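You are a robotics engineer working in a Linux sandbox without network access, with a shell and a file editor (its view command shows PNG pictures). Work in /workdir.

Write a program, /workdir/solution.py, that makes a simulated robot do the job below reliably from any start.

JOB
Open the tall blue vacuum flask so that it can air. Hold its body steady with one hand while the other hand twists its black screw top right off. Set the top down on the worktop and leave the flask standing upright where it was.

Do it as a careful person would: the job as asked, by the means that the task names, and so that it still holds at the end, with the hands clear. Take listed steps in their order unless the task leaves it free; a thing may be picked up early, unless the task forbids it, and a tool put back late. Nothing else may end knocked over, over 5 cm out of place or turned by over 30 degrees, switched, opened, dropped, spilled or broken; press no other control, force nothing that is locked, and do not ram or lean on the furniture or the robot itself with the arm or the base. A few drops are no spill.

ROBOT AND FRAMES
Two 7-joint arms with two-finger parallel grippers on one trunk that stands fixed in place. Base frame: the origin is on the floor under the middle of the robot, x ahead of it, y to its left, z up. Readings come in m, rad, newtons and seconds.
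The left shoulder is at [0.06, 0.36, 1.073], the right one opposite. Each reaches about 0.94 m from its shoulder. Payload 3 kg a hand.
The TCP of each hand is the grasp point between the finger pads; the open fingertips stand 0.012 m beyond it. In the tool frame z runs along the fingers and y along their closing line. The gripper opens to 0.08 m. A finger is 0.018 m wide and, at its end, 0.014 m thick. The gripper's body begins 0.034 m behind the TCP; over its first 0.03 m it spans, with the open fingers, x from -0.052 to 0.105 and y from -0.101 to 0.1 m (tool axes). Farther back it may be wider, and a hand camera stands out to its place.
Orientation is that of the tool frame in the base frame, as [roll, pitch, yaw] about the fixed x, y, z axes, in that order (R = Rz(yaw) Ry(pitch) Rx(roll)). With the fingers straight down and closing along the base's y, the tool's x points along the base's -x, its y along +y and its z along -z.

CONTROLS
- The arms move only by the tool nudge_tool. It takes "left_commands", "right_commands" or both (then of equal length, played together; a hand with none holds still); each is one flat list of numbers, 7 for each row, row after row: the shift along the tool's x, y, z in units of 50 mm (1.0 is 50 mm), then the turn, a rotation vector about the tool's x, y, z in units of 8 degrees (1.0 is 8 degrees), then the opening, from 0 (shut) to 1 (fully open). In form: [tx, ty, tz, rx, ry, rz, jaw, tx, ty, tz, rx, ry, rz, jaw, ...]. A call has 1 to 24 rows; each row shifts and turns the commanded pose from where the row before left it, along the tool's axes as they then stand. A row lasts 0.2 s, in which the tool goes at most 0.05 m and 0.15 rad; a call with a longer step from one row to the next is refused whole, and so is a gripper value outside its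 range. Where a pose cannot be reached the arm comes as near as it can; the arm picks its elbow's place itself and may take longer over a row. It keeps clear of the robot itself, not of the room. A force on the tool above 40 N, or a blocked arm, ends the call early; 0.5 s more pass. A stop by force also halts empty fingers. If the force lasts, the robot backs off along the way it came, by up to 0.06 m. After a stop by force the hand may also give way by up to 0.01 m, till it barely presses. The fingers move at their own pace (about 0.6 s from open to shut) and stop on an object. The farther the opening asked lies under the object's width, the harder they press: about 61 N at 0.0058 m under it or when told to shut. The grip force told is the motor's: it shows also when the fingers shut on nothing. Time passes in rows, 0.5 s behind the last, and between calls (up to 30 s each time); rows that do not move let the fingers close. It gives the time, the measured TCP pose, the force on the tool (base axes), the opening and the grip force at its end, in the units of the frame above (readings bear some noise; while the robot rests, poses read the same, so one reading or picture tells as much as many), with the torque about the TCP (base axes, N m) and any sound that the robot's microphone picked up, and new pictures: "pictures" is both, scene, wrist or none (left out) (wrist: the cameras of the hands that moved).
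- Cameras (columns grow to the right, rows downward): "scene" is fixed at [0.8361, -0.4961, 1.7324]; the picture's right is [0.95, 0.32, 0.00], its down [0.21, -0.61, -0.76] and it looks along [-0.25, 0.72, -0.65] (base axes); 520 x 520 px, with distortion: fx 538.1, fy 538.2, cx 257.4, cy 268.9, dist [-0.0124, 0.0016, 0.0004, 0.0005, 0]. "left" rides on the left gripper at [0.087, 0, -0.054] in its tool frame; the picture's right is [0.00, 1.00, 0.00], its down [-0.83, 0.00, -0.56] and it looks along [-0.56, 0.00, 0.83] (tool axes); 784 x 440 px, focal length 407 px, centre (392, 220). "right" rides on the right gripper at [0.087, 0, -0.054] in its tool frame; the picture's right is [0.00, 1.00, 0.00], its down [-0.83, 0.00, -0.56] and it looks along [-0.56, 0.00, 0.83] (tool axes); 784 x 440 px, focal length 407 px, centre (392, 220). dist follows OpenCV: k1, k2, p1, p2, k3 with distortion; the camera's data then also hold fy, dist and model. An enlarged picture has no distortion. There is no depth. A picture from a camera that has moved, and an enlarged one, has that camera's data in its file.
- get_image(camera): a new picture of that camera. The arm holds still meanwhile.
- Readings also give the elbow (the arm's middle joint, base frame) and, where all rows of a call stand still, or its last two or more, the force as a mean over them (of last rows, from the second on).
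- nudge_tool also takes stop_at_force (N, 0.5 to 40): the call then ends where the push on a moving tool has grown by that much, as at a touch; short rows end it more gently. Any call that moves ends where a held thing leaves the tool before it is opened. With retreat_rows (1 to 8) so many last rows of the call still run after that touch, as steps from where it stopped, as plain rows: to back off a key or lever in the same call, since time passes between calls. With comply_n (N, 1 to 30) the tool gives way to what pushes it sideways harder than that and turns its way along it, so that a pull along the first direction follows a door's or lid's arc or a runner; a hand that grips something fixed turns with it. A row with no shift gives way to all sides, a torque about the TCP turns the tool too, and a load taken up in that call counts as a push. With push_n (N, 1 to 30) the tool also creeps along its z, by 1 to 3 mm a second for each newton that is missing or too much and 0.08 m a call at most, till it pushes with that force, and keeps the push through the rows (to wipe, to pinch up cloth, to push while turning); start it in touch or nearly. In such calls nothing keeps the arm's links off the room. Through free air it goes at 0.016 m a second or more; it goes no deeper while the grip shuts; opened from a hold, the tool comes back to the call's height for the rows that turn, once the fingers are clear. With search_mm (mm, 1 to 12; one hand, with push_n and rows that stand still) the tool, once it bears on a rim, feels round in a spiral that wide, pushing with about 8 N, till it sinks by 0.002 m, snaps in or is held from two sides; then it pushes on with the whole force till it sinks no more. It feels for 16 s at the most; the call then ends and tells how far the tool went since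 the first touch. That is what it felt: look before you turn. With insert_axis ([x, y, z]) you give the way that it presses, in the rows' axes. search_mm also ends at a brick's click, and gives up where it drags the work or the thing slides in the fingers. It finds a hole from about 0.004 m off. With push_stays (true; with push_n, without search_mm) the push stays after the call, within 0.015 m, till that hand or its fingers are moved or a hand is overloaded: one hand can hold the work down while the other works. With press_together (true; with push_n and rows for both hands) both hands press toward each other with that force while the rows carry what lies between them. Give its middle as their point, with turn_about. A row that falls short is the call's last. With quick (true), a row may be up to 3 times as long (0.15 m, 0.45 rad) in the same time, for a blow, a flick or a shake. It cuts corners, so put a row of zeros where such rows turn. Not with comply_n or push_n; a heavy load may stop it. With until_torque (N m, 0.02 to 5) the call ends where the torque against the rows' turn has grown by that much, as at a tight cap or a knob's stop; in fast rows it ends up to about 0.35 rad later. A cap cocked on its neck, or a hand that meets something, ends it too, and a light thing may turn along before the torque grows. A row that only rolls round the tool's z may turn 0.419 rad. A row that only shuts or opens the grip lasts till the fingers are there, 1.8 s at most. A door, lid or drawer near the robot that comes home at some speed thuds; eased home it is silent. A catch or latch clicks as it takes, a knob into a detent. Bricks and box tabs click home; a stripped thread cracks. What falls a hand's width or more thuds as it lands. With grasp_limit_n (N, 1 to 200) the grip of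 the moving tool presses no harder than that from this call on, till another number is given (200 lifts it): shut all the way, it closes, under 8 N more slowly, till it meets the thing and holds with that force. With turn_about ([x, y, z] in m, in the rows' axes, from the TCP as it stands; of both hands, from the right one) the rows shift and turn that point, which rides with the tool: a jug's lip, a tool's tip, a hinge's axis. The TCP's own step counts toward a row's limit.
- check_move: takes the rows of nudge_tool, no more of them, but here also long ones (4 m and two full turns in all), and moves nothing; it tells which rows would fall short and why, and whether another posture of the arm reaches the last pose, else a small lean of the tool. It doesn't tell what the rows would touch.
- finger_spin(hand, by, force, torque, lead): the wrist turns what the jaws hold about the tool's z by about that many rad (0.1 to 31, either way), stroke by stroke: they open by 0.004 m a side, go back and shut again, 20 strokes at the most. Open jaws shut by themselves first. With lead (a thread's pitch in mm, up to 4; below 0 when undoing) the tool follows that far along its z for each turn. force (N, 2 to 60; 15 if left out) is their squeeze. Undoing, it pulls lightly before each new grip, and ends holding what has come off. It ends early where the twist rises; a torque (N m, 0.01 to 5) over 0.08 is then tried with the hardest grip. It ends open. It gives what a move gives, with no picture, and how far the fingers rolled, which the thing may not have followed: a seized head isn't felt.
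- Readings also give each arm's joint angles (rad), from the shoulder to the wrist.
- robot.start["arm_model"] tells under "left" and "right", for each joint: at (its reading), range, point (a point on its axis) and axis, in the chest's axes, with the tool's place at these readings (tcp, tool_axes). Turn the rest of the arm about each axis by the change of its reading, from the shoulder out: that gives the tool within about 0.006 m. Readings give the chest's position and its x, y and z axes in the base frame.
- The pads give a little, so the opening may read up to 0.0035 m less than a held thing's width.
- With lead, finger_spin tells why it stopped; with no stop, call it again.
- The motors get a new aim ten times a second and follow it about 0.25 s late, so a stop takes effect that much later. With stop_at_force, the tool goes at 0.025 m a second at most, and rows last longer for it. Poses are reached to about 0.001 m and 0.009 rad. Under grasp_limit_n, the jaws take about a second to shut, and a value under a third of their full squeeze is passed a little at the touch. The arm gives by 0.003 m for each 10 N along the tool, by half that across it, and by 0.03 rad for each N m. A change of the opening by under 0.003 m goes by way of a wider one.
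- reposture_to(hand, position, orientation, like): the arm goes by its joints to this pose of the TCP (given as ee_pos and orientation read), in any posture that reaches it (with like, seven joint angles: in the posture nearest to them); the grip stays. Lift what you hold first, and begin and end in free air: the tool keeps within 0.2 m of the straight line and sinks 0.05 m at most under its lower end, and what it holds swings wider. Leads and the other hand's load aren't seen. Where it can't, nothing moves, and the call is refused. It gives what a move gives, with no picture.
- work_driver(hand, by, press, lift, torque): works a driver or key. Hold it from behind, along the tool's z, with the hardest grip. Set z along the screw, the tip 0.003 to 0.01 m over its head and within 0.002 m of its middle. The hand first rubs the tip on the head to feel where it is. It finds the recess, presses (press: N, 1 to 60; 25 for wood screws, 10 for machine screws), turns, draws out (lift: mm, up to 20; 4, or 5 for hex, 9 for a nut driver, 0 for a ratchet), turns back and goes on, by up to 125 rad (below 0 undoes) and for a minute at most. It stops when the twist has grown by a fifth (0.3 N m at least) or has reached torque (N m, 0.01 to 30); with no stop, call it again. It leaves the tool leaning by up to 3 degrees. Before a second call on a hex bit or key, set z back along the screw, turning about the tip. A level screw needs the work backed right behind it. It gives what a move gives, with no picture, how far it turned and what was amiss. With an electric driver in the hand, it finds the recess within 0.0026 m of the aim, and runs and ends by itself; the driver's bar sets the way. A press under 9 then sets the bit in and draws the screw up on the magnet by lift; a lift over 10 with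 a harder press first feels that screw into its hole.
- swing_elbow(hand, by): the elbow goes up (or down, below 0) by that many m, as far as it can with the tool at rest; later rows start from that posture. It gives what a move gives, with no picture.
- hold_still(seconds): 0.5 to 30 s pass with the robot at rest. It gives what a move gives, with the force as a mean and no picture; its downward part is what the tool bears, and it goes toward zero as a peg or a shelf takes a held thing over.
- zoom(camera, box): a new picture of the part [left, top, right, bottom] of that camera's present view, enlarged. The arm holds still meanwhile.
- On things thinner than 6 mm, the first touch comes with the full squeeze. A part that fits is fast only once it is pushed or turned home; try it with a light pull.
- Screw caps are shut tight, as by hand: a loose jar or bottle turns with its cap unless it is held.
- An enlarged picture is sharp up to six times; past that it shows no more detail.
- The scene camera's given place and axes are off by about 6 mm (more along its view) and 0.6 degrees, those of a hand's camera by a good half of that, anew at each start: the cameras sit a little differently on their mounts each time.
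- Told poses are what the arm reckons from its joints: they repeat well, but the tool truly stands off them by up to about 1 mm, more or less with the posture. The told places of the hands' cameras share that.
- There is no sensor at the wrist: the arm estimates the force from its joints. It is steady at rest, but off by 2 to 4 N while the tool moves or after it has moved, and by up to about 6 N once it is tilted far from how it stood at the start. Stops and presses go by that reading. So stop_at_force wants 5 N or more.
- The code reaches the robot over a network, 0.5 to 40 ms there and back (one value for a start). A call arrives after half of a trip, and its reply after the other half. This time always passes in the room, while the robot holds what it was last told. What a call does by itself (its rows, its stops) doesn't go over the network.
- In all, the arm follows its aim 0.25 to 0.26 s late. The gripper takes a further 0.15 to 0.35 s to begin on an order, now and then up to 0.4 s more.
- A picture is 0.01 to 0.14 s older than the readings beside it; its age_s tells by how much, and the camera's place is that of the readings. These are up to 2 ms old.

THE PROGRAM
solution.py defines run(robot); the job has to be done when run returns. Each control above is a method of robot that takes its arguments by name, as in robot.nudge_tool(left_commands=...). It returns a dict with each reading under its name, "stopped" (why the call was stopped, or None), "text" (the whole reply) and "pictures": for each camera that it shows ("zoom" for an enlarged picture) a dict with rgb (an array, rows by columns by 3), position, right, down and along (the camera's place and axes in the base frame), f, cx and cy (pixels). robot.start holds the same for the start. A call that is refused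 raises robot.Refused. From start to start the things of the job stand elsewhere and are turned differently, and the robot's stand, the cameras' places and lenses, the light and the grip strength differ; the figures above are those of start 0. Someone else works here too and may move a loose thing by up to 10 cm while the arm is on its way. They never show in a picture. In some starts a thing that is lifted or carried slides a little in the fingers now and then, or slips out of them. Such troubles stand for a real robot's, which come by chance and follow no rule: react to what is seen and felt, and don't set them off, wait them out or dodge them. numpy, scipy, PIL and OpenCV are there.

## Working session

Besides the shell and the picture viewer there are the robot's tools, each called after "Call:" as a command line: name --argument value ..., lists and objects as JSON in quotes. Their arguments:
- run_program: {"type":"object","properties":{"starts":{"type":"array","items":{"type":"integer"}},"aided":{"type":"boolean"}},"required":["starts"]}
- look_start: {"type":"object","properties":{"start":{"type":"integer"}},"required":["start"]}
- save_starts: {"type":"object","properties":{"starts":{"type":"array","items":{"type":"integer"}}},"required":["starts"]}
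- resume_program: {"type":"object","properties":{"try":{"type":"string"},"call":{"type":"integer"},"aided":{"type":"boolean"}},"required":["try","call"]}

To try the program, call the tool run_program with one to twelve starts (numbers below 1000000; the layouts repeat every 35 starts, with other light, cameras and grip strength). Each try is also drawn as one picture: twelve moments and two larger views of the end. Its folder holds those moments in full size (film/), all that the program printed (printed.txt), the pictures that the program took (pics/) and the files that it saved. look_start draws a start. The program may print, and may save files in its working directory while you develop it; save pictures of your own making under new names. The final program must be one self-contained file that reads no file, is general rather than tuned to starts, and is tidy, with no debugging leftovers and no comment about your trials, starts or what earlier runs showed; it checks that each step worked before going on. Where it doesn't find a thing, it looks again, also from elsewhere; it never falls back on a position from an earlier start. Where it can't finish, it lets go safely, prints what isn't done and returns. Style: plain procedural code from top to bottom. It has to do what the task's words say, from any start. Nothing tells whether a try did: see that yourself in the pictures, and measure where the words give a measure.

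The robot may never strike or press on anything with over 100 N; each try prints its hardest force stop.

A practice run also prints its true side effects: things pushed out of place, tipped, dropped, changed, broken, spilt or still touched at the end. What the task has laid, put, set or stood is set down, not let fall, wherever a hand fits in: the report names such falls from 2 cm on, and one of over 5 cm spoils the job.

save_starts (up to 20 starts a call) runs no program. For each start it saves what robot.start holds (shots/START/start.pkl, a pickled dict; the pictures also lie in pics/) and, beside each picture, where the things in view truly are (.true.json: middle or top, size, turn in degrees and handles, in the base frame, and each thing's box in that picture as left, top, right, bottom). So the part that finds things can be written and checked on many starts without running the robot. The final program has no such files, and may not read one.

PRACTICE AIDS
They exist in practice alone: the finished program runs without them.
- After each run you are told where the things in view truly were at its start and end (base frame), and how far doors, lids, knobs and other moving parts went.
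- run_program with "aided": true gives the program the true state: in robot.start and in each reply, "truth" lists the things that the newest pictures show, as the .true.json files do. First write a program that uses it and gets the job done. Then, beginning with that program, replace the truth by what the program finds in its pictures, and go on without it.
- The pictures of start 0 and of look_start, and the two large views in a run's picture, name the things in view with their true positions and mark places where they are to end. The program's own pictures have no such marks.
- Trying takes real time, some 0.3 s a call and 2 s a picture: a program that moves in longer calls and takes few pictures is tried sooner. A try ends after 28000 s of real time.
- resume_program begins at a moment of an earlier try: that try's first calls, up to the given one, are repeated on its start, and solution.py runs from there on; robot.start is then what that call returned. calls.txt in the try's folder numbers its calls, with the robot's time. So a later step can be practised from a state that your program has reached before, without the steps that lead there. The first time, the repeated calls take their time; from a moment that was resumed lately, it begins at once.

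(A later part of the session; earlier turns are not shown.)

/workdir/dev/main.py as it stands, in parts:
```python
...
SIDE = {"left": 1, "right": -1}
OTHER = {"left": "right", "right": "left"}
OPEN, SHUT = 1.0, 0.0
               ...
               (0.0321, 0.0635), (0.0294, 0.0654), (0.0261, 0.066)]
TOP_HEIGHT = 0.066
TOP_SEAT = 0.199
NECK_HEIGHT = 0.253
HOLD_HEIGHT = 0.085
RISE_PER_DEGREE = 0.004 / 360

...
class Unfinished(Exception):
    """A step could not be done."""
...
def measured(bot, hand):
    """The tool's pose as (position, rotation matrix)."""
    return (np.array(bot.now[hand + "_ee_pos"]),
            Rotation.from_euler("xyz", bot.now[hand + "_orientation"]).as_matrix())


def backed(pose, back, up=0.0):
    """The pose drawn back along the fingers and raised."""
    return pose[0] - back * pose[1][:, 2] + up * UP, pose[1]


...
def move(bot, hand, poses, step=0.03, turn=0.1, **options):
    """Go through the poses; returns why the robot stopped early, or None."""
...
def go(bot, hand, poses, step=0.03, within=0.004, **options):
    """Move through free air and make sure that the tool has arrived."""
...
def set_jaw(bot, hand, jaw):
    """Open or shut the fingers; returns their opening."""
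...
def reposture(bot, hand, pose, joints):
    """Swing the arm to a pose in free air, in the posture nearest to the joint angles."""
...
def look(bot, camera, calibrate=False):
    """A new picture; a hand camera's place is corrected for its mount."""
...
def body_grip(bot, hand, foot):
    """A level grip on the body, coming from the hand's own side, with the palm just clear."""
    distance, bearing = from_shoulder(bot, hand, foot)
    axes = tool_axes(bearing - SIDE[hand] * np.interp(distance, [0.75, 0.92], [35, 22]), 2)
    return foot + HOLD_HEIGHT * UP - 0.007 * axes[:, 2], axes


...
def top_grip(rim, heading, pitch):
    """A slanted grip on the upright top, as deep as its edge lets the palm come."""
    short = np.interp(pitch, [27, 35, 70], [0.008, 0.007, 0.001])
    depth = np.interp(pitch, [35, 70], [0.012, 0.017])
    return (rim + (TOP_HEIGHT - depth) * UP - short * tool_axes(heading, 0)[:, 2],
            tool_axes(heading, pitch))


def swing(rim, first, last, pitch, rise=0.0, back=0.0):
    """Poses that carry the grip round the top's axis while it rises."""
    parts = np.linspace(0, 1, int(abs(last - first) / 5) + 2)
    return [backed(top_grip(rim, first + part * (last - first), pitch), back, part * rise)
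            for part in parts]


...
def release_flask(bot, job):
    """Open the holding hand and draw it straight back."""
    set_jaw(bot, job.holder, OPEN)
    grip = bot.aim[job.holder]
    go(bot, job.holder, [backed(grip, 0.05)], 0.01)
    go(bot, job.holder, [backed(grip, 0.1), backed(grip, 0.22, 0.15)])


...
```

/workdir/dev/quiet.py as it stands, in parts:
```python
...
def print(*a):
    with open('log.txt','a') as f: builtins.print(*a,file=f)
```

View /workdir/runs/008_start7/film.png

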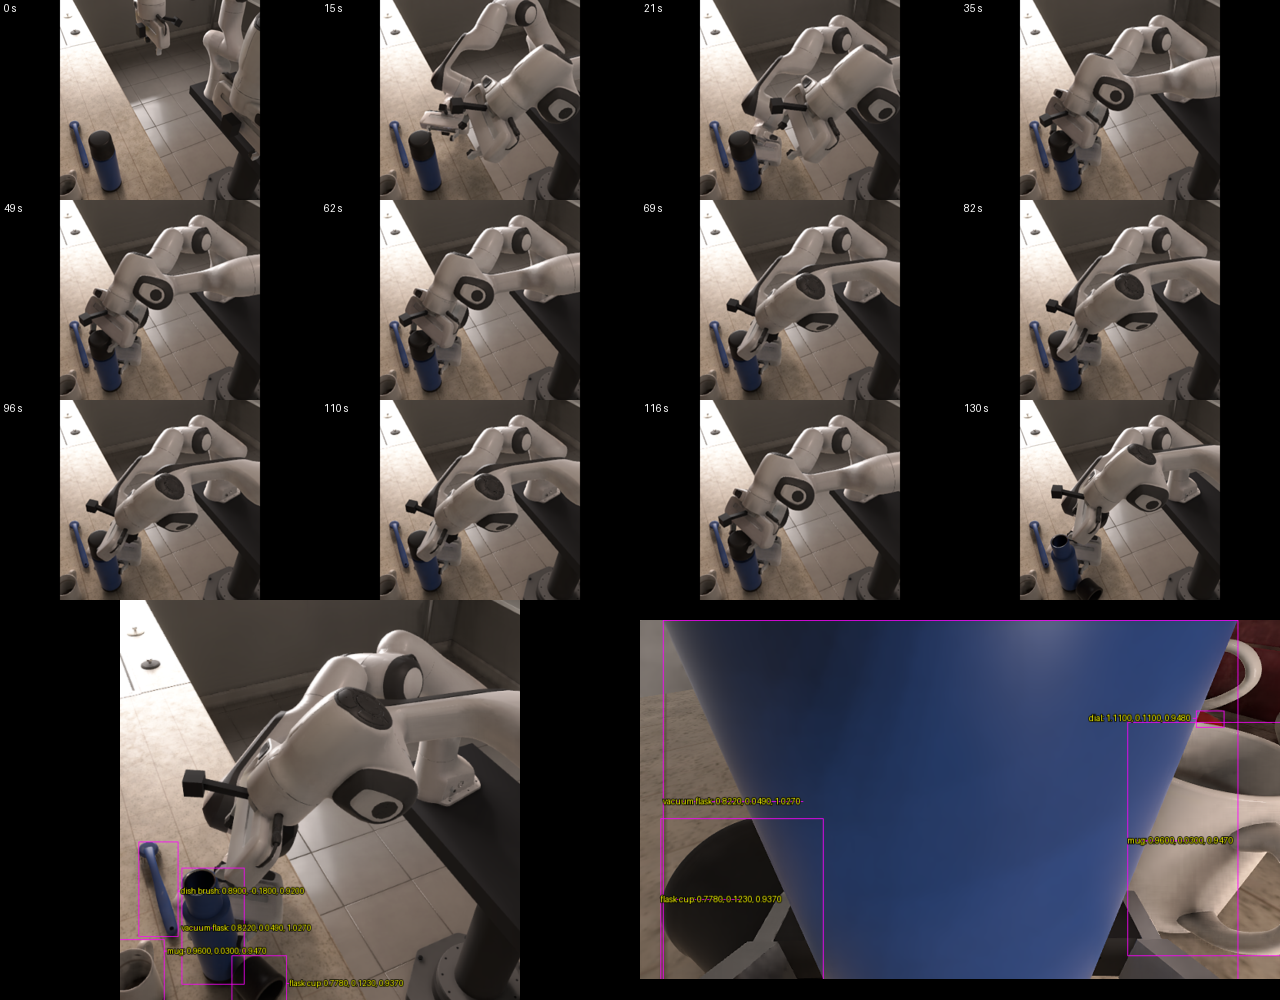

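```bash
cd /workdir; cat > dev/x1.py <<'EOF'


def run(robot):
    bot = SimpleNamespace(robot=robot, now=dict(robot.start), jaw=dict.fromkeys(SIDE, SHUT))
    bot.aim = {hand: measured(bot, hand) for hand in SIDE}
    np.set_printoptions(precision=4, suppress=True, linewidth=200)
    hand = max(SIDE, key=lambda h: bot.aim[h][0][2])
    def tell(tag):
        t = [t for t in bot.now.get('truth') or [] if t['name'] == 'flask cup']
        p = measured(bot, hand)[0]
        print(tag, bot.now['clock'], p, bot.now[hand + '_gripper_width'], bot.now[hand + '_finger_force'], [(np.array(x['centre']) - p, x['tilt']) for x in t], bot.now['stopped'])
    bot.now.update(robot.get_image(camera=hand))
    print([t for t in bot.now['truth'] if 'flask' in t['name']])
    for i in range(4):
        move(bot, hand, [backed(bot.aim[hand], 0, 0.02)], 0.008); tell('lift')
    for i in range(4):
        p, a = bot.aim[hand]
        move(bot, hand, [(p + [0, SIDE[hand] * 0.05, 0], a)]); tell('side')
    for i in range(4):
        move(bot, hand, [backed(bot.aim[hand], 0, -0.06)]); tell('down')
EOF
cat dev/main.py dev/x1.py > solution.py; cat runs/008_start7/printed.txt; sed -n 76,82p runs/008_start7/calls.txt | cut -c1-200
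```

```text
slipped
Not done: the top is not on the flask
76 113.0 s nudge_tool
77 116.3 s nudge_tool
78 117.8 s nudge_tool
79 121.2 s nudge_tool
80 123.7 s nudge_tool
81 125.1 s nudge_tool
82 127.0 s nudge_tool
```

Call:
resume_program --try "008_start7" --call 78 --aided true

```text
start 7: the program ran to its end; ended at 131 s after 13 calls; force stops 0; side effects: flask/cap on the floor; flask is still touched; picture: runs/009_start7/film.png
truly, at the start (base frame, m): vacuum flask middle [0.822, 0.048, 1.026], turned 0.0 degrees; flask cup middle [0.822, 0.048, 1.132], turned 0.0 degrees
truly, at the end (base frame, m): vacuum flask middle [0.822, 0.049, 1.027], turned 3.0 degrees; mug middle [0.96, 0.03, 0.947], turned -120.0 degrees; teaspoon middle [0.92, 0.19, 0.907], turned -80.0 degrees; measuring jug middle [0.965, 0.4, 0.972], turned -70.0 degrees; tumbler middle [1.06, 0.22, 0.946], turned -90.0 degrees; dish brush middle [0.89, -0.18, 0.92], turned -90.0 degrees; dial middle [1.11, 0.11, 0.948], turned to 0.0 degrees (shut 0.0, open 355.0); kitchen timer middle [1.11, 0.11, 0.917], turned -90.0 degrees; cereal bowl middle [1.115, -0.05, 0.934], turned -90.0 degrees; teapot middle [1.24, 0.23, 0.959], turned -90.0 degrees; side plate middle [1.135, -0.26, 0.91], turned -90.0 degrees
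truly, parts that move: pan cupboard drawer slides from 0 (shut) to 595 (open) mm: 0 at the start, 0 to 0 on the way, 0 at the end; dial turns from 0 (shut) to 355 (open) degrees: 0 at the start, 0 to 0 on the way, 0 at the end; top drawer unit drawer slides from 0 (shut) to 595 (open) mm: 0 at the start, 0 to 0 on the way, 0 at the end; second drawer unit drawer slides from 0 (shut) to 595 (open) mm: 0 at the start, 0 to 0 on the way, 0 at the end
[{'name': 'vacuum flask', 'centre': [0.823, 0.049, 1.027], 'size': [0.076, 0.076, 0.253], 'yaw': 3.0, 'tilt': 2, 'foot_top_z': [0.899, 1.155]}, {'name': 'flask cup', 'centre': [0.825, 0.052, 1.141], 'size': [0.074, 0.072, 0.066], 'yaw': 46.0, 'tilt': 2, 'foot_top_z': [1.107, 1.176]}]
lift 119.0 [0.82   0.0512 1.1786] 0.0716 57.3 [(array([ 0.005 ,  0.0008, -0.0176]), 2)] None
lift 120.1 [0.8198 0.0515 1.1995] 0.0716 56.8 [(array([ 0.0052,  0.0005, -0.0185]), 2)] None
lift 121.2 [0.8194 0.0514 1.2197] 0.0716 57.0 [(array([ 0.0046,  0.0006, -0.0187]), 2)] None
lift 122.3 [0.8197 0.0519 1.2395] 0.0716 57.2 [(array([ 0.0043,  0.0011, -0.0185]), 2)] None
side 123.2 [0.8187 0.1002 1.2395] 0.0716 56.8 [(array([ 0.0053,  0.0008, -0.0185]), 1)] None
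side 124.2 [0.819  0.151  1.2402] 0.0724 0.0 [(array([ 0.003 ,  0.    , -0.0572]), 9)] None
side 125.3 [0.8184 0.1976 1.241 ] 0.0 43.6 [] stopped in row 2 (left hand): the held thing left the tool; the commanded pose is now the measured one
side 126.4 [0.8187 0.2477 1.241 ] 0.0 43.5 [] None
down 127.5 [0.8189 0.2476 1.1809] 0.0 43.5 [] None
down 128.7 [0.8188 0.2477 1.1214] 0.0 43.5 [] None
down 129.8 [0.8189 0.2473 1.0612] 0.0 44.1 [] None
down 130.9 [0.8193 0.2479 1.0006] 0.0 43.8 [] None
```

```bash
cd /workdir/dev; cat > t5.py <<'EOF'
import sys,glob,pickle,numpy as np
from scipy.spatial.transform import Rotation as R
np.set_printoptions(precision=4,suppress=True,linewidth=200)
for d in sys.argv[1:]:
    print(d)
    for f in sorted(glob.glob(f'../runs/{d}/look*.pkl'))[5:]:
        p=pickle.load(open(f,'rb'));n=p['now']
        h=min(('left','right'),key=lambda h:n[h+'_ee_pos'][2])
        T={t['name']:t for t in p['truth']}
        if 'vacuum flask' not in T: continue
        A=R.from_euler('xyz',n[h+'_orientation']).as_matrix()
        t=T['vacuum flask'];c=T.get('flask cup',{})
        print(f.split('/')[-1][5:24],A.T@(np.array(t['centre'])-n[h+'_ee_pos']),n[h+'_gripper_width'],n[h+'_finger_force'],n[h+'_ft_force'],t['yaw'],t['tilt'],t['foot_top_z'],c.get('yaw'),c.get('foot_top_z'))
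EOF
python3 t5.py 008_start23 008_start7 008_start2
```

```text
008_start23
06_left_close_in_on [0.0406 0.0007 0.0063] 0.0799 0.2 [-1.1, -1.6, -2.2] 60.0 0 [0.9, 1.153] 60.0 [1.099, 1.165]
07_right_choose_spo [0.0414 0.0002 0.0052] 0.0742 50.1 [-1.3, -2.7, -2.0] 60.0 0 [0.9, 1.153] 60.0 [1.099, 1.165]
08_right_choose_spo [0.0414 0.0003 0.0054] 0.0742 50.0 [-1.2, 0.4, 0.7] 60.0 0 [0.9, 1.153] 60.0 [1.099, 1.165]
09_right_locate_top [0.0424 0.0001 0.0052] 0.0742 50.2 [-1.0, -0.7, -0.9] 60.0 0 [0.9, 1.153] 60.0 [1.099, 1.165]
10_right_grip_top.p [0.0424 0.0001 0.0052] 0.0742 49.8 [-1.5, -1.1, -3.4] 60.0 0 [0.9, 1.153] 60.0 [1.099, 1.165]
11_right_grip_top.p [0.0423 0.0004 0.0065] 0.0726 50.3 [-0.6, 0.9, -2.9] 69.0 1 [0.9, 1.154] 118.0 [1.099, 1.166]
12_right_grip_top.p [0.0424 0.0005 0.0063] 0.0726 49.8 [-1.3, -1.6, -1.5] 69.0 1 [0.9, 1.154] 176.0 [1.1, 1.167]
13_right_grip_top.p [0.0423 0.0004 0.0064] 0.0726 49.7 [-1.3, 0.8, -1.7] 69.0 1 [0.9, 1.154] -126.0 [1.101, 1.168]
14_right_grip_top.p [0.0423 0.0004 0.0063] 0.0726 50.3 [0.2, 0.1, -1.7] 69.0 1 [0.9, 1.154] -68.0 [1.101, 1.168]
15_right_grip_top.p [0.0423 0.0004 0.0064] 0.0726 50.5 [0.2, 0.9, -1.3] 69.0 1 [0.9, 1.154] -11.0 [1.102, 1.169]
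16_right_grip_top.p [0.042  0.0001 0.0061] 0.0726 50.1 [-0.3, 0.8, -1.0] 69.0 1 [0.9, 1.154] 47.0 [1.103, 1.17]
17_right_locate_top [0.0421 0.0009 0.0056] 0.0726 50.1 [-2.4, -0.5, -0.6] 69.0 1 [0.9, 1.154] 96.0 [1.103, 1.17]
18_right_grip_top.p [0.0421 0.0001 0.006 ] 0.0726 49.5 [0.1, -0.2, -1.7] 69.0 1 [0.9, 1.154] 96.0 [1.103, 1.17]
19_right_locate_top [0.0438 0.0034 0.0777] 0.0 38.1 [-0.9, -0.8, -1.5] 96.0 0 [0.9, 1.153] 123.0 [0.887, 0.987]
20_right_locate_top [0.0439 0.0038 0.0778] 0.0 38.9 [-0.8, -0.3, -2.8] 96.0 0 [0.9, 1.153] 123.0 [0.887, 0.987]
21_right_locate_top [0.0438 0.0033 0.0777] 0.0 38.4 [0.2, -1.2, -2.3] 96.0 0 [0.9, 1.153] 123.0 [0.887, 0.987]
008_start7
06_right_close_in_o [ 0.0417 -0.      0.0069] 0.08 0.0 [0.4, -2.1, 1.8] 0.0 0 [0.9, 1.153] 0.0 [1.099, 1.165]
07_left_choose_spot [0.0416 0.0003 0.0068] 0.0728 56.5 [1.4, -1.4, 2.3] 0.0 0 [0.9, 1.153] 0.0 [1.099, 1.165]
08_left_choose_spot [0.0416 0.0002 0.0069] 0.0728 56.2 [2.3, -2.6, 2.3] 0.0 0 [0.9, 1.153] 0.0 [1.099, 1.165]
09_left_locate_top. [0.0416 0.0002 0.0069] 0.0728 56.7 [2.0, -1.0, 2.2] 0.0 0 [0.9, 1.153] 0.0 [1.099, 1.165]
10_left_grip_top.pk [0.0416 0.0003 0.0068] 0.0728 56.7 [1.2, 0.1, 2.2] 0.0 0 [0.9, 1.153] 0.0 [1.099, 1.165]
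11_left_grip_top.pk [0.0423 0.0005 0.007 ] 0.0726 55.7 [0.1, -0.3, -0.1] 3.0 1 [0.9, 1.154] 58.0 [1.099, 1.166]
12_left_grip_top.pk [0.0419 0.0005 0.007 ] 0.0726 55.8 [-1.0, -1.2, 1.5] 3.0 0 [0.9, 1.154] 116.0 [1.1, 1.167]
13_left_grip_top.pk [0.042  0.0003 0.0073] 0.0726 55.9 [-0.4, -0.5, 1.1] 3.0 0 [0.9, 1.154] 174.0 [1.101, 1.168]
14_left_grip_top.pk [ 0.0421 -0.0004  0.0079] 0.0726 55.9 [-1.7, -1.8, 1.4] 3.0 1 [0.9, 1.154] -128.0 [1.101, 1.168]
15_left_grip_top.pk [ 0.0419 -0.0003  0.0077] 0.0726 55.8 [0.0, -0.1, 2.5] 3.0 1 [0.9, 1.154] -70.0 [1.102, 1.169]
16_left_grip_top.pk [ 0.0415 -0.0003  0.0077] 0.0726 56.2 [0.1, -2.7, 3.6] 3.0 1 [0.899, 1.155] -12.0 [1.102, 1.171]
17_left_locate_top. [ 0.0412 -0.      0.0076] 0.0726 55.7 [-0.3, -1.7, 0.9] 3.0 1 [0.899, 1.155] 20.0 [0.892, 0.981]
18_left_locate_top. [ 0.0412 -0.      0.0077] 0.0726 56.1 [0.8, -0.9, 0.8] 3.0 1 [0.899, 1.155] 20.0 [0.892, 0.981]
19_left_locate_top. [ 0.0412 -0.0002  0.0076] 0.0726 56.0 [0.5, -1.8, 1.0] 3.0 2 [0.899, 1.155] 20.0 [0.892, 0.981]
008_start2
06_left_close_in_on [0.0409 0.0003 0.0053] 0.08 0.2 [-1.3, 5.7, 0.2] 34.0 0 [0.9, 1.153] 34.0 [1.099, 1.165]
07_right_choose_spo [0.0412 0.0004 0.0051] 0.074 62.9 [-0.5, 5.8, 0.4] 34.0 0 [0.9, 1.153] 34.0 [1.099, 1.165]
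08_right_choose_spo [0.0422 0.0007 0.0052] 0.074 62.8 [-1.1, 6.8, 0.6] 34.0 0 [0.9, 1.153] 34.0 [1.099, 1.165]
09_right_locate_top [0.0412 0.0004 0.0053] 0.074 62.3 [-1.1, 4.7, 0.2] 34.0 0 [0.9, 1.153] 34.0 [1.099, 1.165]
10_right_grip_top.p [0.0412 0.0003 0.0053] 0.074 62.6 [-1.1, 4.9, 0.5] 34.0 0 [0.9, 1.153] 34.0 [1.099, 1.165]
11_right_grip_top.p [0.0425 0.0005 0.0071] 0.0726 61.8 [-1.0, 3.6, 0.0] 44.0 0 [0.9, 1.153] 91.0 [1.099, 1.166]
12_right_grip_top.p [0.0424 0.0003 0.0072] 0.0726 61.2 [-0.4, 4.1, -0.7] 44.0 0 [0.9, 1.153] 149.0 [1.1, 1.166]
13_right_grip_top.p [0.0422 0.0004 0.0071] 0.0726 61.1 [-1.1, 3.7, -0.2] 44.0 0 [0.9, 1.153] -153.0 [1.101, 1.167]
14_right_grip_top.p [0.0423 0.0004 0.0071] 0.0726 61.1 [-1.1, 4.3, -0.2] 44.0 0 [0.9, 1.153] -94.0 [1.101, 1.167]
15_right_grip_top.p [0.0421 0.0003 0.0072] 0.0726 61.2 [-0.9, 2.4, 0.4] 44.0 0 [0.9, 1.153] -37.0 [1.102, 1.168]
16_right_grip_top.p [0.0424 0.0004 0.007 ] 0.0726 61.2 [-1.6, 4.4, -0.7] 44.0 0 [0.9, 1.153] 21.0 [1.103, 1.169]
17_right_run.pkl [0.0424 0.0004 0.0071] 0.0726 61.2 [-0.2, 6.2, -2.8] 44.0 0 [0.9, 1.153] 50.0 [0.9, 0.966]
```

```bash
cd /workdir; cat > dev/x1.py <<'EOF'


def run(robot):
    bot = SimpleNamespace(robot=robot, now=dict(robot.start), jaw=dict.fromkeys(SIDE, SHUT))
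    bot.aim = {hand: measured(bot, hand) for hand in SIDE}
    np.set_printoptions(precision=4, suppress=True, linewidth=200)
    hand = max(SIDE, key=lambda h: bot.aim[h][0][2]); o = OTHER[hand]
    def tell(tag):
        t = [t for t in bot.now.get('truth') or [] if 'flask' in t['name']]
        print(tag, bot.now['clock'], bot.now[hand + '_gripper_width'], bot.now[hand + '_ft_force'], bot.now[hand + '_torque'], bot.now[o + '_gripper_width'], bot.now[o + '_finger_force'], [(x['centre'], x['yaw'], x['tilt']) for x in t], bot.now['stopped'])
    bot.now.update(robot.get_image(camera=hand)); tell('start')
    rim = np.array([0.7862, -0.1183, 1.1023])
    z = bot.aim[hand][1][:, 2]; h = np.degrees(np.arctan2(z[1], z[0])); p = -np.degrees(np.arcsin(z[2]))
    for i in range(6):
        move(bot, hand, swing(rim, h + 10 * i, h + 10 * i + 10, p)); tell('turn')
EOF
cat dev/main.py dev/x1.py > solution.py
```

```text
(no output)
```

Call:
resume_program --try "008_start23" --call 91 --aided true

```text
start 23: the program ran to its end; ended at 146 s after 7 calls; force stops 0; side effects: flask is still touched; flask/cap is still touched; picture: runs/010_start23/film.png
truly, at the start (base frame, m): vacuum flask middle [0.788, -0.118, 1.026], turned 60.0 degrees; flask cup middle [0.788, -0.118, 1.132], turned 60.0 degrees
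truly, at the end (base frame, m): vacuum flask middle [0.787, -0.118, 1.027], turned 70.0 degrees; flask cup middle [0.787, -0.117, 1.137], turned 157.0 degrees; dish brush middle [0.94, -0.18, 0.92], turned -90.0 degrees; pan cupboard drawer middle [0.95, -0.084, 0.777], slid to 0.0 (shut 0.0, open 0.595); mug middle [1.01, 0.03, 0.947], turned -120.0 degrees; teaspoon middle [0.97, 0.19, 0.907], turned -80.0 degrees; cereal bowl middle [1.165, -0.05, 0.934], turned -90.0 degrees; side plate middle [1.185, -0.26, 0.91], turned -90.0 degrees; dial middle [1.16, 0.11, 0.948], turned to 0.0 degrees (shut 0.0, open 355.0); kitchen timer middle [1.16, 0.11, 0.917], turned -90.0 degrees
truly, parts that move: pan cupboard drawer slides from 0 (shut) to 595 (open) mm: 0 at the start, 0 to 0 on the way, 0 at the end; dial turns from 0 (shut) to 355 (open) degrees: 0 at the start, 0 to 0 on the way, 0 at the end
start 138.5 0.0729 [-0.1, -1.0, 2.5] [0.12, -0.08, 0.2] 0.0726 49.9 [([0.788, -0.119, 1.027], 69.0, 0), ([0.787, -0.119, 1.136], 96.0, 0)] None
turn 139.9 0.0729 [1.3, 0.9, 2.2] [0.35, -0.14, -1.67] 0.0726 50.1 [([0.788, -0.118, 1.027], 73.0, 1), ([0.787, -0.118, 1.136], 103.0, 1)] None
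turn 141.2 0.0729 [-0.5, 0.3, 1.5] [0.16, 0.01, 0.08] 0.0726 49.5 [([0.787, -0.118, 1.027], 70.0, 1), ([0.787, -0.117, 1.138], 116.0, 1)] None
turn 142.5 0.0729 [0.1, 0.3, 0.2] [0.06, 0.03, 0.1] 0.0726 50.1 [([0.787, -0.118, 1.027], 70.0, 1), ([0.787, -0.118, 1.137], 126.0, 0)] None
turn 143.8 0.0729 [-0.9, 1.1, 1.2] [-0.1, 0.0, 0.1] 0.0726 50.0 [([0.787, -0.118, 1.027], 70.0, 1), ([0.787, -0.118, 1.137], 137.0, 1)] None
turn 145.1 0.0729 [-0.3, 1.5, 1.2] [-0.03, -0.03, 0.04] 0.0726 49.4 [([0.787, -0.118, 1.027], 70.0, 0), ([0.787, -0.118, 1.137], 147.0, 1)] None
turn 146.4 0.0729 [-1.1, 1.0, 1.3] [-0.02, -0.15, 0.03] 0.0726 49.8 [([0.787, -0.118, 1.027], 70.0, 1), ([0.787, -0.117, 1.137], 157.0, 1)] None
```

```bash
cd /workdir; cat > dev/x1.py <<'EOF'


def run(robot):
    bot = SimpleNamespace(robot=robot, now=dict(robot.start), jaw=dict.fromkeys(SIDE, SHUT))
    bot.aim = {hand: measured(bot, hand) for hand in SIDE}
    np.set_printoptions(precision=4, suppress=True, linewidth=200)
    hand = max(SIDE, key=lambda h: bot.aim[h][0][2]); o = OTHER[hand]
    bot.jaw[hand] = OPEN
    def tell(tag, h):
        t = [t for t in bot.now.get('truth') or [] if 'flask' in t['name']]
        p, a = measured(bot, h)
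        print(tag, bot.now[h + '_gripper_width'], bot.now[h + '_ft_force'], [(a.T @ (x['centre'] - p), x['tilt']) for x in t][int(h == hand)], bot.now['stopped'])
    bot.now.update(robot.get_image(camera=hand)); tell('start', hand)
    for i in range(8):
        move(bot, hand, [backed(bot.aim[hand], -0.002)] * 3); tell('top', hand)
    move(bot, hand, [backed(bot.aim[hand], 0.08)])
    set_jaw(bot, o, OPEN)
    for i in range(7):
        move(bot, o, [backed(bot.aim[o], -0.002)] * 3); tell('body', o)
    robot.get_image(camera='scene')
EOF
cat dev/main.py dev/x1.py > solution.py
```

```text
(no output)
```

Call:
resume_program --try "008_start23" --call 90 --aided true

```text
start 23: the program ran to its end; ended at 155 s after 19 calls; force stops 0; side effects: flask is still touched; picture: runs/011_start23/film.png
truly, at the start (base frame, m): vacuum flask middle [0.788, -0.118, 1.026], turned 60.0 degrees; flask cup middle [0.788, -0.118, 1.132], turned 60.0 degrees
truly, at the end (base frame, m): vacuum flask middle [0.793, -0.127, 1.026], turned 69.0 degrees; flask cup middle [0.793, -0.127, 1.136], turned 96.0 degrees; dish brush middle [0.94, -0.18, 0.92], turned -90.0 degrees; pan cupboard drawer middle [0.95, -0.084, 0.777], slid to 0.0 (shut 0.0, open 0.595); mug middle [1.01, 0.03, 0.947], turned -120.0 degrees; teaspoon middle [0.97, 0.19, 0.907], turned -80.0 degrees; cereal bowl middle [1.165, -0.05, 0.934], turned -90.0 degrees; side plate middle [1.185, -0.26, 0.91], turned -90.0 degrees; dial middle [1.16, 0.11, 0.948], turned to 0.0 degrees (shut 0.0, open 355.0); kitchen timer middle [1.16, 0.11, 0.917], turned -90.0 degrees
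truly, parts that move: pan cupboard drawer slides from 0 (shut) to 595 (open) mm: 0 at the start, 0 to 0 on the way, 0 at the end; dial turns from 0 (shut) to 355 (open) degrees: 0 at the start, 0 to 0 on the way, 0 at the end
start 0.0799 [-0.3, -0.6, 2.8] (array([-0.0054, -0.001 ,  0.0156]), 1) None
top 0.0799 [0.0, 0.2, 2.4] (array([-0.0052, -0.0001,  0.0145]), 1) None
top 0.0799 [0.3, -0.3, 2.0] (array([-0.0049, -0.0007,  0.0118]), 1) None
top 0.0799 [0.1, -0.1, 2.3] (array([-0.0055, -0.0008,  0.0103]), 1) None
top 0.0799 [-0.6, 0.1, 3.9] (array([-0.006 , -0.0003,  0.0085]), 1) None
top 0.0799 [-0.6, -0.2, 4.9] (array([-0.0062, -0.0007,  0.0082]), 0) None
top 0.0799 [-2.0, -0.9, 9.5] (array([-0.0058, -0.0009,  0.0083]), 0) None
top 0.0799 [-2.1, -1.0, 10.4] (array([-0.0058,  0.0002,  0.0081]), 0) None
top 0.0799 [-3.1, -1.4, 13.9] (array([-0.006 ,  0.0002,  0.008 ]), 0) None
body 0.0799 [-0.9, 0.0, -1.5] (array([0.0411, 0.0006, 0.0044]), 0) None
body 0.0799 [0.1, -1.8, -2.4] (array([0.0412, 0.0001, 0.0022]), 0) None
body 0.0799 [-1.9, -0.5, -0.7] (array([0.0412, 0.0002, 0.0016]), 0) None
body 0.0799 [-2.1, 1.0, -1.7] (array([ 0.0412, -0.    ,  0.0017]), 0) None
body 0.0799 [0.9, -0.1, -1.3] (array([0.0418, 0.    , 0.0024]), 0) None
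body 0.0799 [-0.7, -1.0, -1.6] (array([0.0417, 0.0001, 0.002 ]), 0) None
body 0.0799 [-2.2, 0.9, -1.9] (array([0.0416, 0.    , 0.002 ]), 0) None
```

```bash
cd /workdir; python3 dev/tile.py dev/a.png 6 260 $(for i in $(seq 0 34); do echo shots/$i/pics/000_right.png; done); cat dev/tile.py; cat dev/t1.py; cat dev/kin.py; python3 - <<'EOF'
import json,glob,collections
c=collections.Counter()
for i in range(35):
    n=set()
    for f in glob.glob(f'/workdir/shots/{i}/pics/*.true.json'):
        d=json.load(open(f))
        d=d if isinstance(d,list) else d.get('things',d)
        n|={t['name'] for t in d}
    c.update(n)
print(c)
EOF
```

```text
import sys,cv2,numpy as np
out,n,w=sys.argv[1],int(sys.argv[2]),int(sys.argv[3]);ims=[]
for f in sys.argv[4:]:
    im=cv2.imread(f);im=cv2.resize(im,(w,int(im.shape[0]*w/im.shape[1])),interpolation=cv2.INTER_AREA);cv2.putText(im,'/'.join(f.split('/')[1::2])[-34:],(4,14),0,.45,(0,255,255),1);ims.append(im)
h=max(i.shape[0] for i in ims)
ims=[np.pad(i,((0,h-i.shape[0]),(0,0),(0,0))) for i in ims]
while len(ims)%n:ims.append(ims[0]*0)
cv2.imwrite(out,np.vstack([np.hstack(ims[k:k+n]) for k in range(0,len(ims),n)]))
import main as M, pickle, json, numpy as np, time, cv2, glob
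np.set_printoptions(precision=1,suppress=True,linewidth=190)
from types import SimpleNamespace as NS
def corr(pic,cam,mount=None):
    b=NS(robot=NS(get_image=lambda camera:{'pictures':{camera:pic}}),mount={cam:mount or (M.measure_mount(pic) if cam!='scene' else None)})
    return M.look(b,cam)
if __name__=='__main__':
  for i in range(35):
    S=pickle.load(open(f'../shots/{i}/start.pkl','rb'));T={}
    for c in ('left','right','scene'):
        for t in json.load(open(f'../shots/{i}/pics/000_{c}.true.json'))['things']: T[t['name']]=t
    t=np.array(T['vacuum flask']['centre'][:2]);o=[];t0=time.time()
    for c in ('scene','left','right'):
        f=M.search_flask(corr(S['pictures'][c],c));o.append(None if f is None else (f[:2]-t)*1000)
    print(i,*o,round(time.time()-t0,1))
import numpy as np,pickle
from scipy.spatial.transform import Rotation as Rot
from scipy.optimize import least_squares
S=pickle.load(open('/workdir/shots/0/start.pkl','rb'))
CH=np.array(S['chest position'])
def rod(a,t):
    K=np.array([[0,-a[2],a[1]],[a[2],0,-a[0]],[-a[1],a[0],0]])
    return np.eye(3)+np.sin(t)*K+(1-np.cos(t))*K@K
def fk(h,q):
    m=S['arm_model'][h];R=np.eye(3);t=CH.copy();P=[];A=[]
    for p,a,q0,qi in zip(np.array(m['point']),np.array(m['axis']),m['at'],q):
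        a=a/np.linalg.norm(a);P.append(R@p+t);A.append(R@a)
        r=rod(a,qi-q0);t=t+R@(p-r@p);R=R@r
    return R@np.array(m['tcp'])+t,R@np.array(m['tool_axes']).T,np.array(P),np.array(A)
def ik(h,p,R,q,it=80,pull=0.0,mg=0.03):
    lim=np.array(S['arm_model'][h]['range']);q=np.array(q,float);q0=q.copy();lo=lim[:,0]+mg;hi=lim[:,1]-mg;lo[3]=0.55
    for i in range(it):
        t,r,P,A=fk(h,q)
        e=np.r_[p-t,0.3*Rot.from_matrix(R@r.T).as_rotvec()]
        if np.linalg.norm(e)<2e-4:break
        J=np.vstack([np.cross(A,t-P).T,0.3*A.T])
        d=J.T@np.linalg.solve(J@J.T+1e-4*np.eye(6),e)
        q=np.clip(q+d*min(1,0.3/np.abs(d).max()),lo,hi)
    return q,np.linalg.norm(e)
def frame(yaw,pitch,up=1):
    z=np.array([np.cos(yaw)*np.cos(pitch),np.sin(yaw)*np.cos(pitch),-np.sin(pitch)])
    y=-up*np.array([-np.sin(yaw),np.cos(yaw),0])
    return np.c_[np.cross(y,z),y,z]
Counter({'vacuum flask': 35, 'flask cup': 30})
```

View /workdir/dev/a.png

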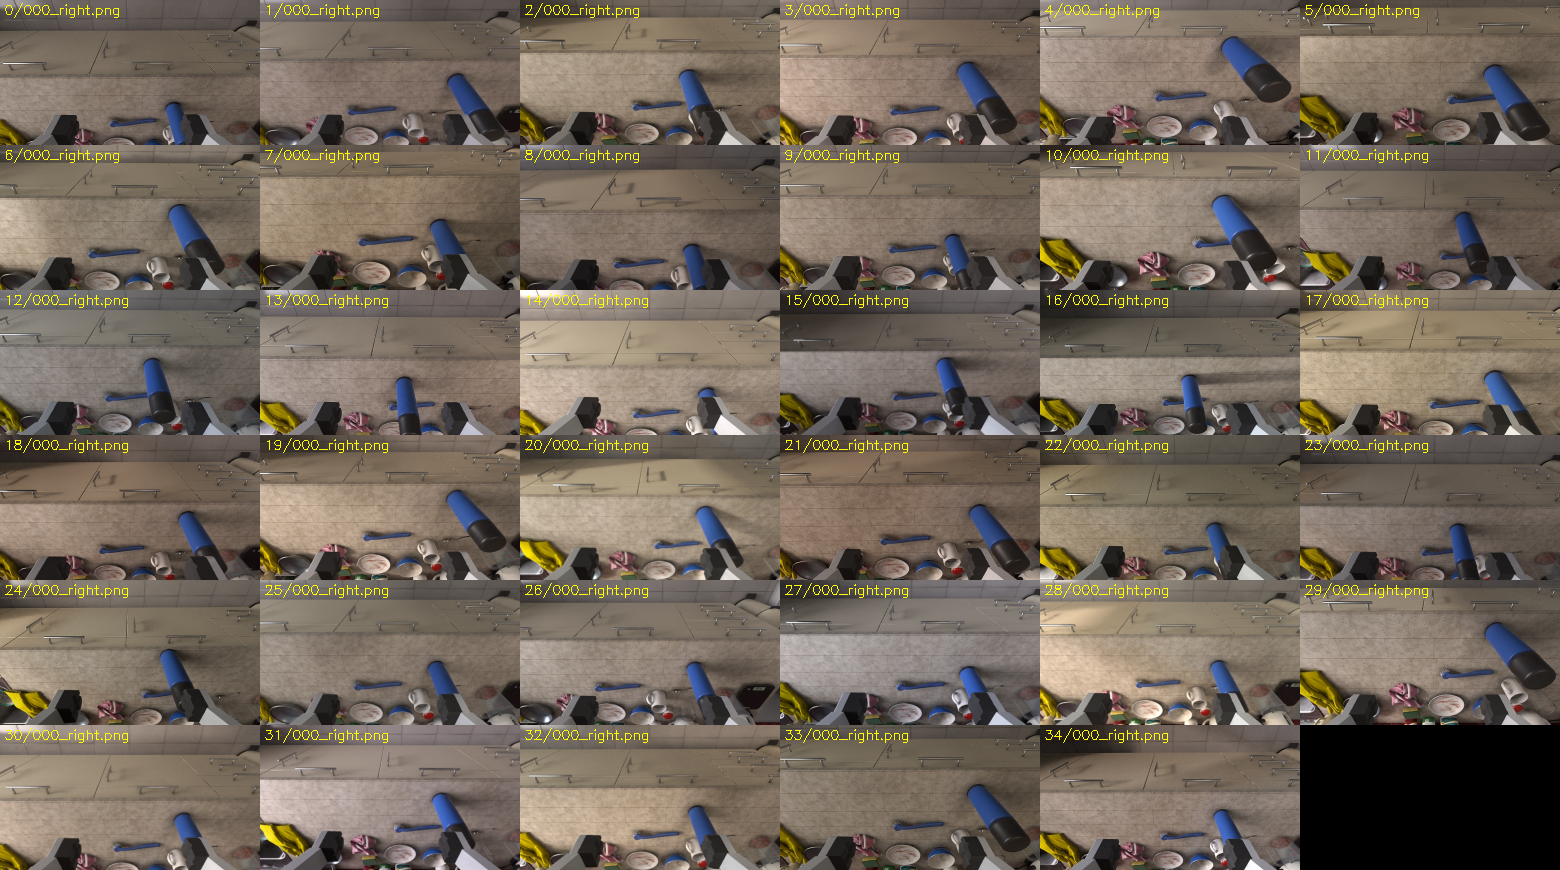

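```bash
cd /workdir; cp dev/main.py dev/main_v1.py; python3 - <<'EOF'
import pickle,numpy as np
np.set_printoptions(precision=3,suppress=True,linewidth=200)
S=pickle.load(open('shots/0/start.pkl','rb'))
for h in ('left','right'):
    m=S['arm_model'][h];print(np.c_[m['at'],m['range'],m['point'],m['axis']],m['tcp'])
s=open('dev/main.py').read()
s=s.replace("- 0.007 * axes[:, 2], axes","- 0.003 * axes[:, 2], axes")
s=s.replace("""    short = np.interp(pitch, [27, 35, 70], [0.008, 0.007, 0.001])
    depth = np.interp(pitch, [35, 70], [0.012, 0.017])
""","""    short, slant = np.interp(pitch, [27, 65], [0.0055, 0.0]), np.radians(pitch)
    depth = (PALM - (TOP_RADIUS - short) * abs(np.cos(slant))) / np.sin(slant)
""")
s=s.replace("TOP_HEIGHT = 0.066\n","TOP_RADIUS = 0.037\nTOP_HEIGHT = 0.066\n").replace("RISE_PER_DEGREE =","PALM = 0.034\nRISE_PER_DEGREE =")
open('dev/main.py','w').write(s)
EOF
cat > dev/x2.py <<'EOF'


# ======== development: let the top fall on purpose, to gather pictures
def set_top_down(bot, job):
    hand, plan = job.twister, job.plan
    rng = np.random.default_rng(int(job.foot[0] * 1e5))
    h = bot.aim[hand][0][2]
    down = top_grip(job.spots[0], plan.middle, plan.pitch)
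    up = rng.uniform(0.08, 0.26)
    move(bot, hand, [backed(down, 0, h - down[0][2]), backed(down, 0, up)])
    p, a = bot.aim[hand]
    tilt = Rotation.from_rotvec(np.r_[rng.normal(0, 0.35, 2), 0])
    move(bot, hand, [(p, tilt.as_matrix() @ a)])
    set_jaw(bot, hand, OPEN)
    print('drop', p.round(2), round(up, 2), round(np.degrees(tilt.magnitude())))
    go(bot, hand, [backed(down, 0, 0.35)])
    bot.robot.hold_still(seconds=3)
    release_flask(bot, job)
    for hd in (hand, job.holder):
        reposture(bot, hd, *bot.parked[hd])
    for c in ('left', 'right', 'scene'):
        look(bot, c)
    print([(t['centre'], t['tilt']) for t in bot.robot.last['truth'] if t['name'] == 'flask cup'])
    raise Unfinished('test')
EOF
cat dev/main.py dev/x2.py dev/wrap.py > solution.py
```

```text
[[ 0.143 -2.862  2.862  0.06   0.36   0.     0.     0.    -1.   ]
 [ 0.013 -1.728  1.728  0.06   0.36   0.     0.143  0.99   0.   ]
 [ 0.098 -2.862  2.862  0.064  0.359  0.316 -0.013  0.002 -1.   ]
 [ 1.394  0.105  3.037  0.144  0.34   0.315  0.239  0.971 -0.001]
 [-0.001 -2.862  2.862  0.499  0.253  0.459 -0.958  0.235 -0.163]
 [ 1.733 -0.576  3.124  0.499  0.253  0.459  0.238  0.971 -0.   ]
 [ 0.24  -3.648  2.077  0.585  0.232  0.352 -0.002  0.001  1.   ]] [0.5848, 0.2316, 0.2521]
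[[ 0.318 -2.862  2.862  0.06  -0.36   0.     0.     0.     1.   ]
 [-0.281 -1.728  1.728  0.06  -0.36   0.    -0.312  0.95   0.   ]
 [ 0.142 -2.862  2.862 -0.023 -0.387  0.304 -0.263 -0.086  0.961]
 [ 1.776  0.105  3.037  0.048 -0.352  0.326 -0.438  0.898 -0.039]
 [ 0.038 -2.862  2.862  0.385 -0.183  0.437  0.895  0.44   0.073]
 [ 1.643 -0.576  3.124  0.385 -0.183  0.437 -0.441  0.897 -0.001]
 [ 0.458 -3.648  2.077  0.464 -0.144  0.33   0.001 -0.001 -1.   ]] [0.4638, -0.1439, 0.2296]
```

Call:
run_program --starts '[1,4,9,11,13,16,18,19,22,25,26,27]' --aided true

```text
start 1: the program ran to its end; ended at 153 s after 94 calls; force stops 0; side effects: none; picture: runs/012_start1/film.png
truly, at the start (base frame, m): vacuum flask middle [0.756, 0.207, 1.026], turned -127.0 degrees; flask cup middle [0.756, 0.207, 1.132], turned -127.0 degrees
truly, at the end (base frame, m): vacuum flask middle [0.754, 0.206, 1.026], turned -126.0 degrees
truly, parts that move: pan cupboard drawer slides from 0 (shut) to 595 (open) mm: 0 at the start, 0 to 0 on the way, 0 at the end; top drawer unit drawer slides from 0 (shut) to 595 (open) mm: 0 at the start, 0 to 0 on the way, 0 at the end; kitchen scale tare button slides from 0 (shut) to 2 (open) mm: -0 at the start, -0 to -0 on the way, -0 at the end
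drop [0.8  0.39 1.19] 0.25 15
[]
Not done: test

start 4: the program ran to its end; ended at 147 s after 93 calls; force stops 0; side effects: flask/cap on the floor; picture: runs/012_start4/film.png
truly, at the start (base frame, m): vacuum flask middle [0.691, 0.005, 1.026], turned 97.0 degrees; flask cup middle [0.691, 0.005, 1.132], turned 97.0 degrees
truly, at the end (base frame, m): vacuum flask middle [0.692, 0.005, 1.026], turned 97.0 degrees
truly, parts that move: pan cupboard drawer slides from 0 (shut) to 595 (open) mm: 0 at the start, 0 to 0 on the way, 0 at the end
drop [0.77 0.19 1.21] 0.18 49
[]
Not done: test

start 9: the program ran to its end; ended at 154 s after 94 calls; force stops 0; side effects: none; picture: runs/012_start9/film.png
truly, at the start (base frame, m): vacuum flask middle [0.89, 0.021, 1.026], turned 176.0 degrees
truly, at the end (base frame, m): vacuum flask middle [0.889, 0.023, 1.026], turned 176.0 degrees
truly, parts that move: pan cupboard drawer slides from 0 (shut) to 595 (open) mm: 0 at the start, 0 to 0 on the way, 0 at the end; dial turns from 0 (shut) to 355 (open) degrees: 0 at the start, 0 to 0 on the way, 0 at the end; kitchen scale tare button slides from 0 (shut) to 2 (open) mm: -0 at the start, -0 to -0 on the way, -0 at the end; top drawer unit drawer slides from 0 (shut) to 595 (open) mm: 0 at the start, 0 to 0 on the way, 0 at the end; switch turns from 0 (shut) to 14 (open) degrees: 0 at the start, 0 to 0 on the way, 0 at the end
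drop [0.87 0.23 1.05] 0.09 24
[]
Not done: test

start 11: the program ran to its end; ended at 160 s after 96 calls; force stops 0; side effects: none; picture: runs/012_start11/film.png
truly, at the start (base frame, m): vacuum flask middle [0.703, -0.204, 1.026], turned -63.0 degrees; flask cup middle [0.703, -0.204, 1.132], turned -63.0 degrees
truly, at the end (base frame, m): vacuum flask middle [0.703, -0.205, 1.026], turned -64.0 degrees
truly, parts that move: pan cupboard drawer slides from 0 (shut) to 595 (open) mm: 0 at the start, 0 to 0 on the way, 0 at the end; store cupboard drawer slides from 0 (shut) to 595 (open) mm: 0 at the start, 0 to 0 on the way, 0 at the end
drop [ 0.79 -0.39  1.03] 0.09 27
[]
Not done: test

start 13: the program ran to its end; ended at 154 s after 94 calls; force stops 0; side effects: none; picture: runs/012_start13/film.png
truly, at the start (base frame, m): vacuum flask middle [0.787, -0.227, 1.026], turned -159.0 degrees; flask cup middle [0.787, -0.227, 1.132], turned -160.0 degrees
truly, at the end (base frame, m): vacuum flask middle [0.787, -0.227, 1.026], turned -160.0 degrees
truly, parts that move: pan cupboard drawer slides from 0 (shut) to 595 (open) mm: 0 at the start, 0 to 0 on the way, 0 at the end
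drop [ 0.81 -0.42  1.04] 0.09 25
[]
Not done: test

start 16: the program ran to its end; ended at 84 s after 84 calls; force stops 0; side effects: none; picture: runs/012_start16/film.png
truly, at the start (base frame, m): vacuum flask middle [0.794, -0.208, 1.026], turned 57.0 degrees
truly, at the end (base frame, m): vacuum flask middle [0.794, -0.208, 1.026], turned 57.0 degrees; flask cup middle [0.794, -0.208, 1.132], turned 57.0 degrees; mug middle [1.01, -0.02, 0.947], turned -120.0 degrees; teaspoon middle [0.97, 0.14, 0.907], turned -80.0 degrees; dish brush middle [0.94, -0.23, 0.92], turned -90.0 degrees; pan cupboard drawer middle [0.95, -0.133, 0.777], slid to 0.0 (shut 0.0, open 0.595)
truly, parts that move: pan cupboard drawer slides from 0 (shut) to 595 (open) mm: 0 at the start, 0 to 0 on the way, 0 at the end
Not done: the flask's body could not be gripped

start 18: the program ran to its end; ended at 84 s after 82 calls; force stops 0; side effects: none; picture: runs/012_start18/film.png
truly, at the start (base frame, m): vacuum flask middle [0.785, 0.178, 1.026], turned 14.0 degrees; flask cup middle [0.785, 0.178, 1.132], turned 14.0 degrees
truly, at the end (base frame, m): vacuum flask middle [0.785, 0.179, 1.026], turned 14.0 degrees; flask cup middle [0.785, 0.179, 1.132], turned 14.0 degrees; dish brush middle [0.99, -0.13, 0.92], turned -90.0 degrees; mug middle [1.06, 0.08, 0.947], turned -120.0 degrees
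truly, parts that move: pan cupboard drawer slides from 0 (shut) to 595 (open) mm: 0 at the start, 0 to 0 on the way, 0 at the end; dial turns from 0 (shut) to 355 (open) degrees: 0 at the start, 0 to 0 on the way, 0 at the end
Not done: the flask's body could not be gripped

start 19: the program ran to its end; ended at 30 s after 29 calls; force stops 0; side effects: flask is still touched; picture: runs/012_start19/film.png
truly, at the start (base frame, m): vacuum flask middle [0.671, 0.169, 1.026], turned -97.0 degrees; flask cup middle [0.671, 0.169, 1.132], turned -97.0 degrees
truly, at the end (base frame, m): vacuum flask middle [0.671, 0.169, 1.026], turned -97.0 degrees; flask cup middle [0.671, 0.169, 1.132], turned -97.0 degrees; teaspoon middle [0.92, 0.24, 0.907], turned -80.0 degrees; mug middle [0.96, 0.08, 0.947], turned -120.0 degrees; tumbler middle [1.06, 0.27, 0.946], turned -90.0 degrees
truly, parts that move: pan cupboard drawer slides from 0 (shut) to 595 (open) mm: 0 at the start, 0 to 0 on the way, 0 at the end; dial turns from 0 (shut) to 355 (open) degrees: 0 at the start, 0 to 0 on the way, 0 at the end
Not done: the top was lost from sight

start 22: the program ran to its end; ended at 154 s after 93 calls; force stops 0; side effects: none; picture: runs/012_start22/film.png
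truly, at the start (base frame, m): vacuum flask middle [0.836, -0.045, 1.026], turned 127.0 degrees; flask cup middle [0.836, -0.045, 1.132], turned 127.0 degrees
truly, at the end (base frame, m): vacuum flask middle [0.837, -0.045, 1.026], turned 127.0 degrees
truly, parts that move: pan cupboard drawer slides from 0 (shut) to 595 (open) mm: 0 at the start, 0 to 0 on the way, 0 at the end; dial turns from 0 (shut) to 355 (open) degrees: 0 at the start, 0 to 0 on the way, 0 at the end
drop [ 0.85 -0.23  1.19] 0.24 18
[]
Not done: test

start 25: the program ran to its end; ended at 146 s after 91 calls; force stops 0; side effects: none; picture: runs/012_start25/film.png
truly, at the start (base frame, m): vacuum flask middle [0.828, 0.051, 1.026], turned -77.0 degrees; flask cup middle [0.828, 0.051, 1.132], turned -77.0 degrees
truly, at the end (base frame, m): vacuum flask middle [0.827, 0.052, 1.026], turned -74.0 degrees
truly, parts that move: pan cupboard drawer slides from 0 (shut) to 595 (open) mm: 0 at the start, 0 to 0 on the way, 0 at the end; dial turns from 0 (shut) to 355 (open) degrees: 0 at the start, 0 to 0 on the way, 0 at the end; top drawer unit drawer slides from 0 (shut) to 595 (open) mm: 0 at the start, 0 to 0 on the way, 0 at the end; kitchen scale tare button slides from 0 (shut) to 2 (open) mm: -0 at the start, -0 to -0 on the way, -0 at the end
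drop [0.84 0.24 1.16] 0.21 29
[]
Not done: test

start 26: the program ran to its end; ended at 151 s after 93 calls; force stops 0; side effects: none; picture: runs/012_start26/film.png
truly, at the start (base frame, m): vacuum flask middle [0.76, 0.165, 1.026], turned -107.0 degrees; flask cup middle [0.76, 0.165, 1.132], turned -107.0 degrees
truly, at the end (base frame, m): vacuum flask middle [0.76, 0.164, 1.026], turned -106.0 degrees
truly, parts that move: pan cupboard drawer slides from 0 (shut) to 595 (open) mm: 0 at the start, 0 to 0 on the way, 0 at the end; dial turns from 0 (shut) to 355 (open) degrees: 0 at the start, 0 to 0 on the way, 0 at the end; top drawer unit drawer slides from 0 (shut) to 595 (open) mm: 0 at the start, 0 to 0 on the way, 0 at the end; kitchen scale tare button slides from 0 (shut) to 2 (open) mm: -0 at the start, -0 to -0 on the way, -0 at the end
drop [0.78 0.36 1.18] 0.24 13
[]
Not done: test

start 27: the program ran to its end; ended at 152 s after 94 calls; force stops 0; side effects: none; picture: runs/012_start27/film.png
truly, at the start (base frame, m): vacuum flask middle [0.86, 0.043, 1.026], turned 23.0 degrees; flask cup middle [0.86, 0.043, 1.132], turned 23.0 degrees
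truly, at the end (base frame, m): vacuum flask middle [0.859, 0.043, 1.026], turned 25.0 degrees
truly, parts that move: pan cupboard drawer slides from 0 (shut) to 595 (open) mm: 0 at the start, 0 to 0 on the way, 0 at the end; dial turns from 0 (shut) to 355 (open) degrees: 0 at the start, 0 to 0 on the way, 0 at the end; kitchen scale tare button slides from 0 (shut) to 2 (open) mm: -0 at the start, -0 to -0 on the way, -0 at the end
drop [0.83 0.23 1.1 ] 0.15 10
[]
Not done: test
```

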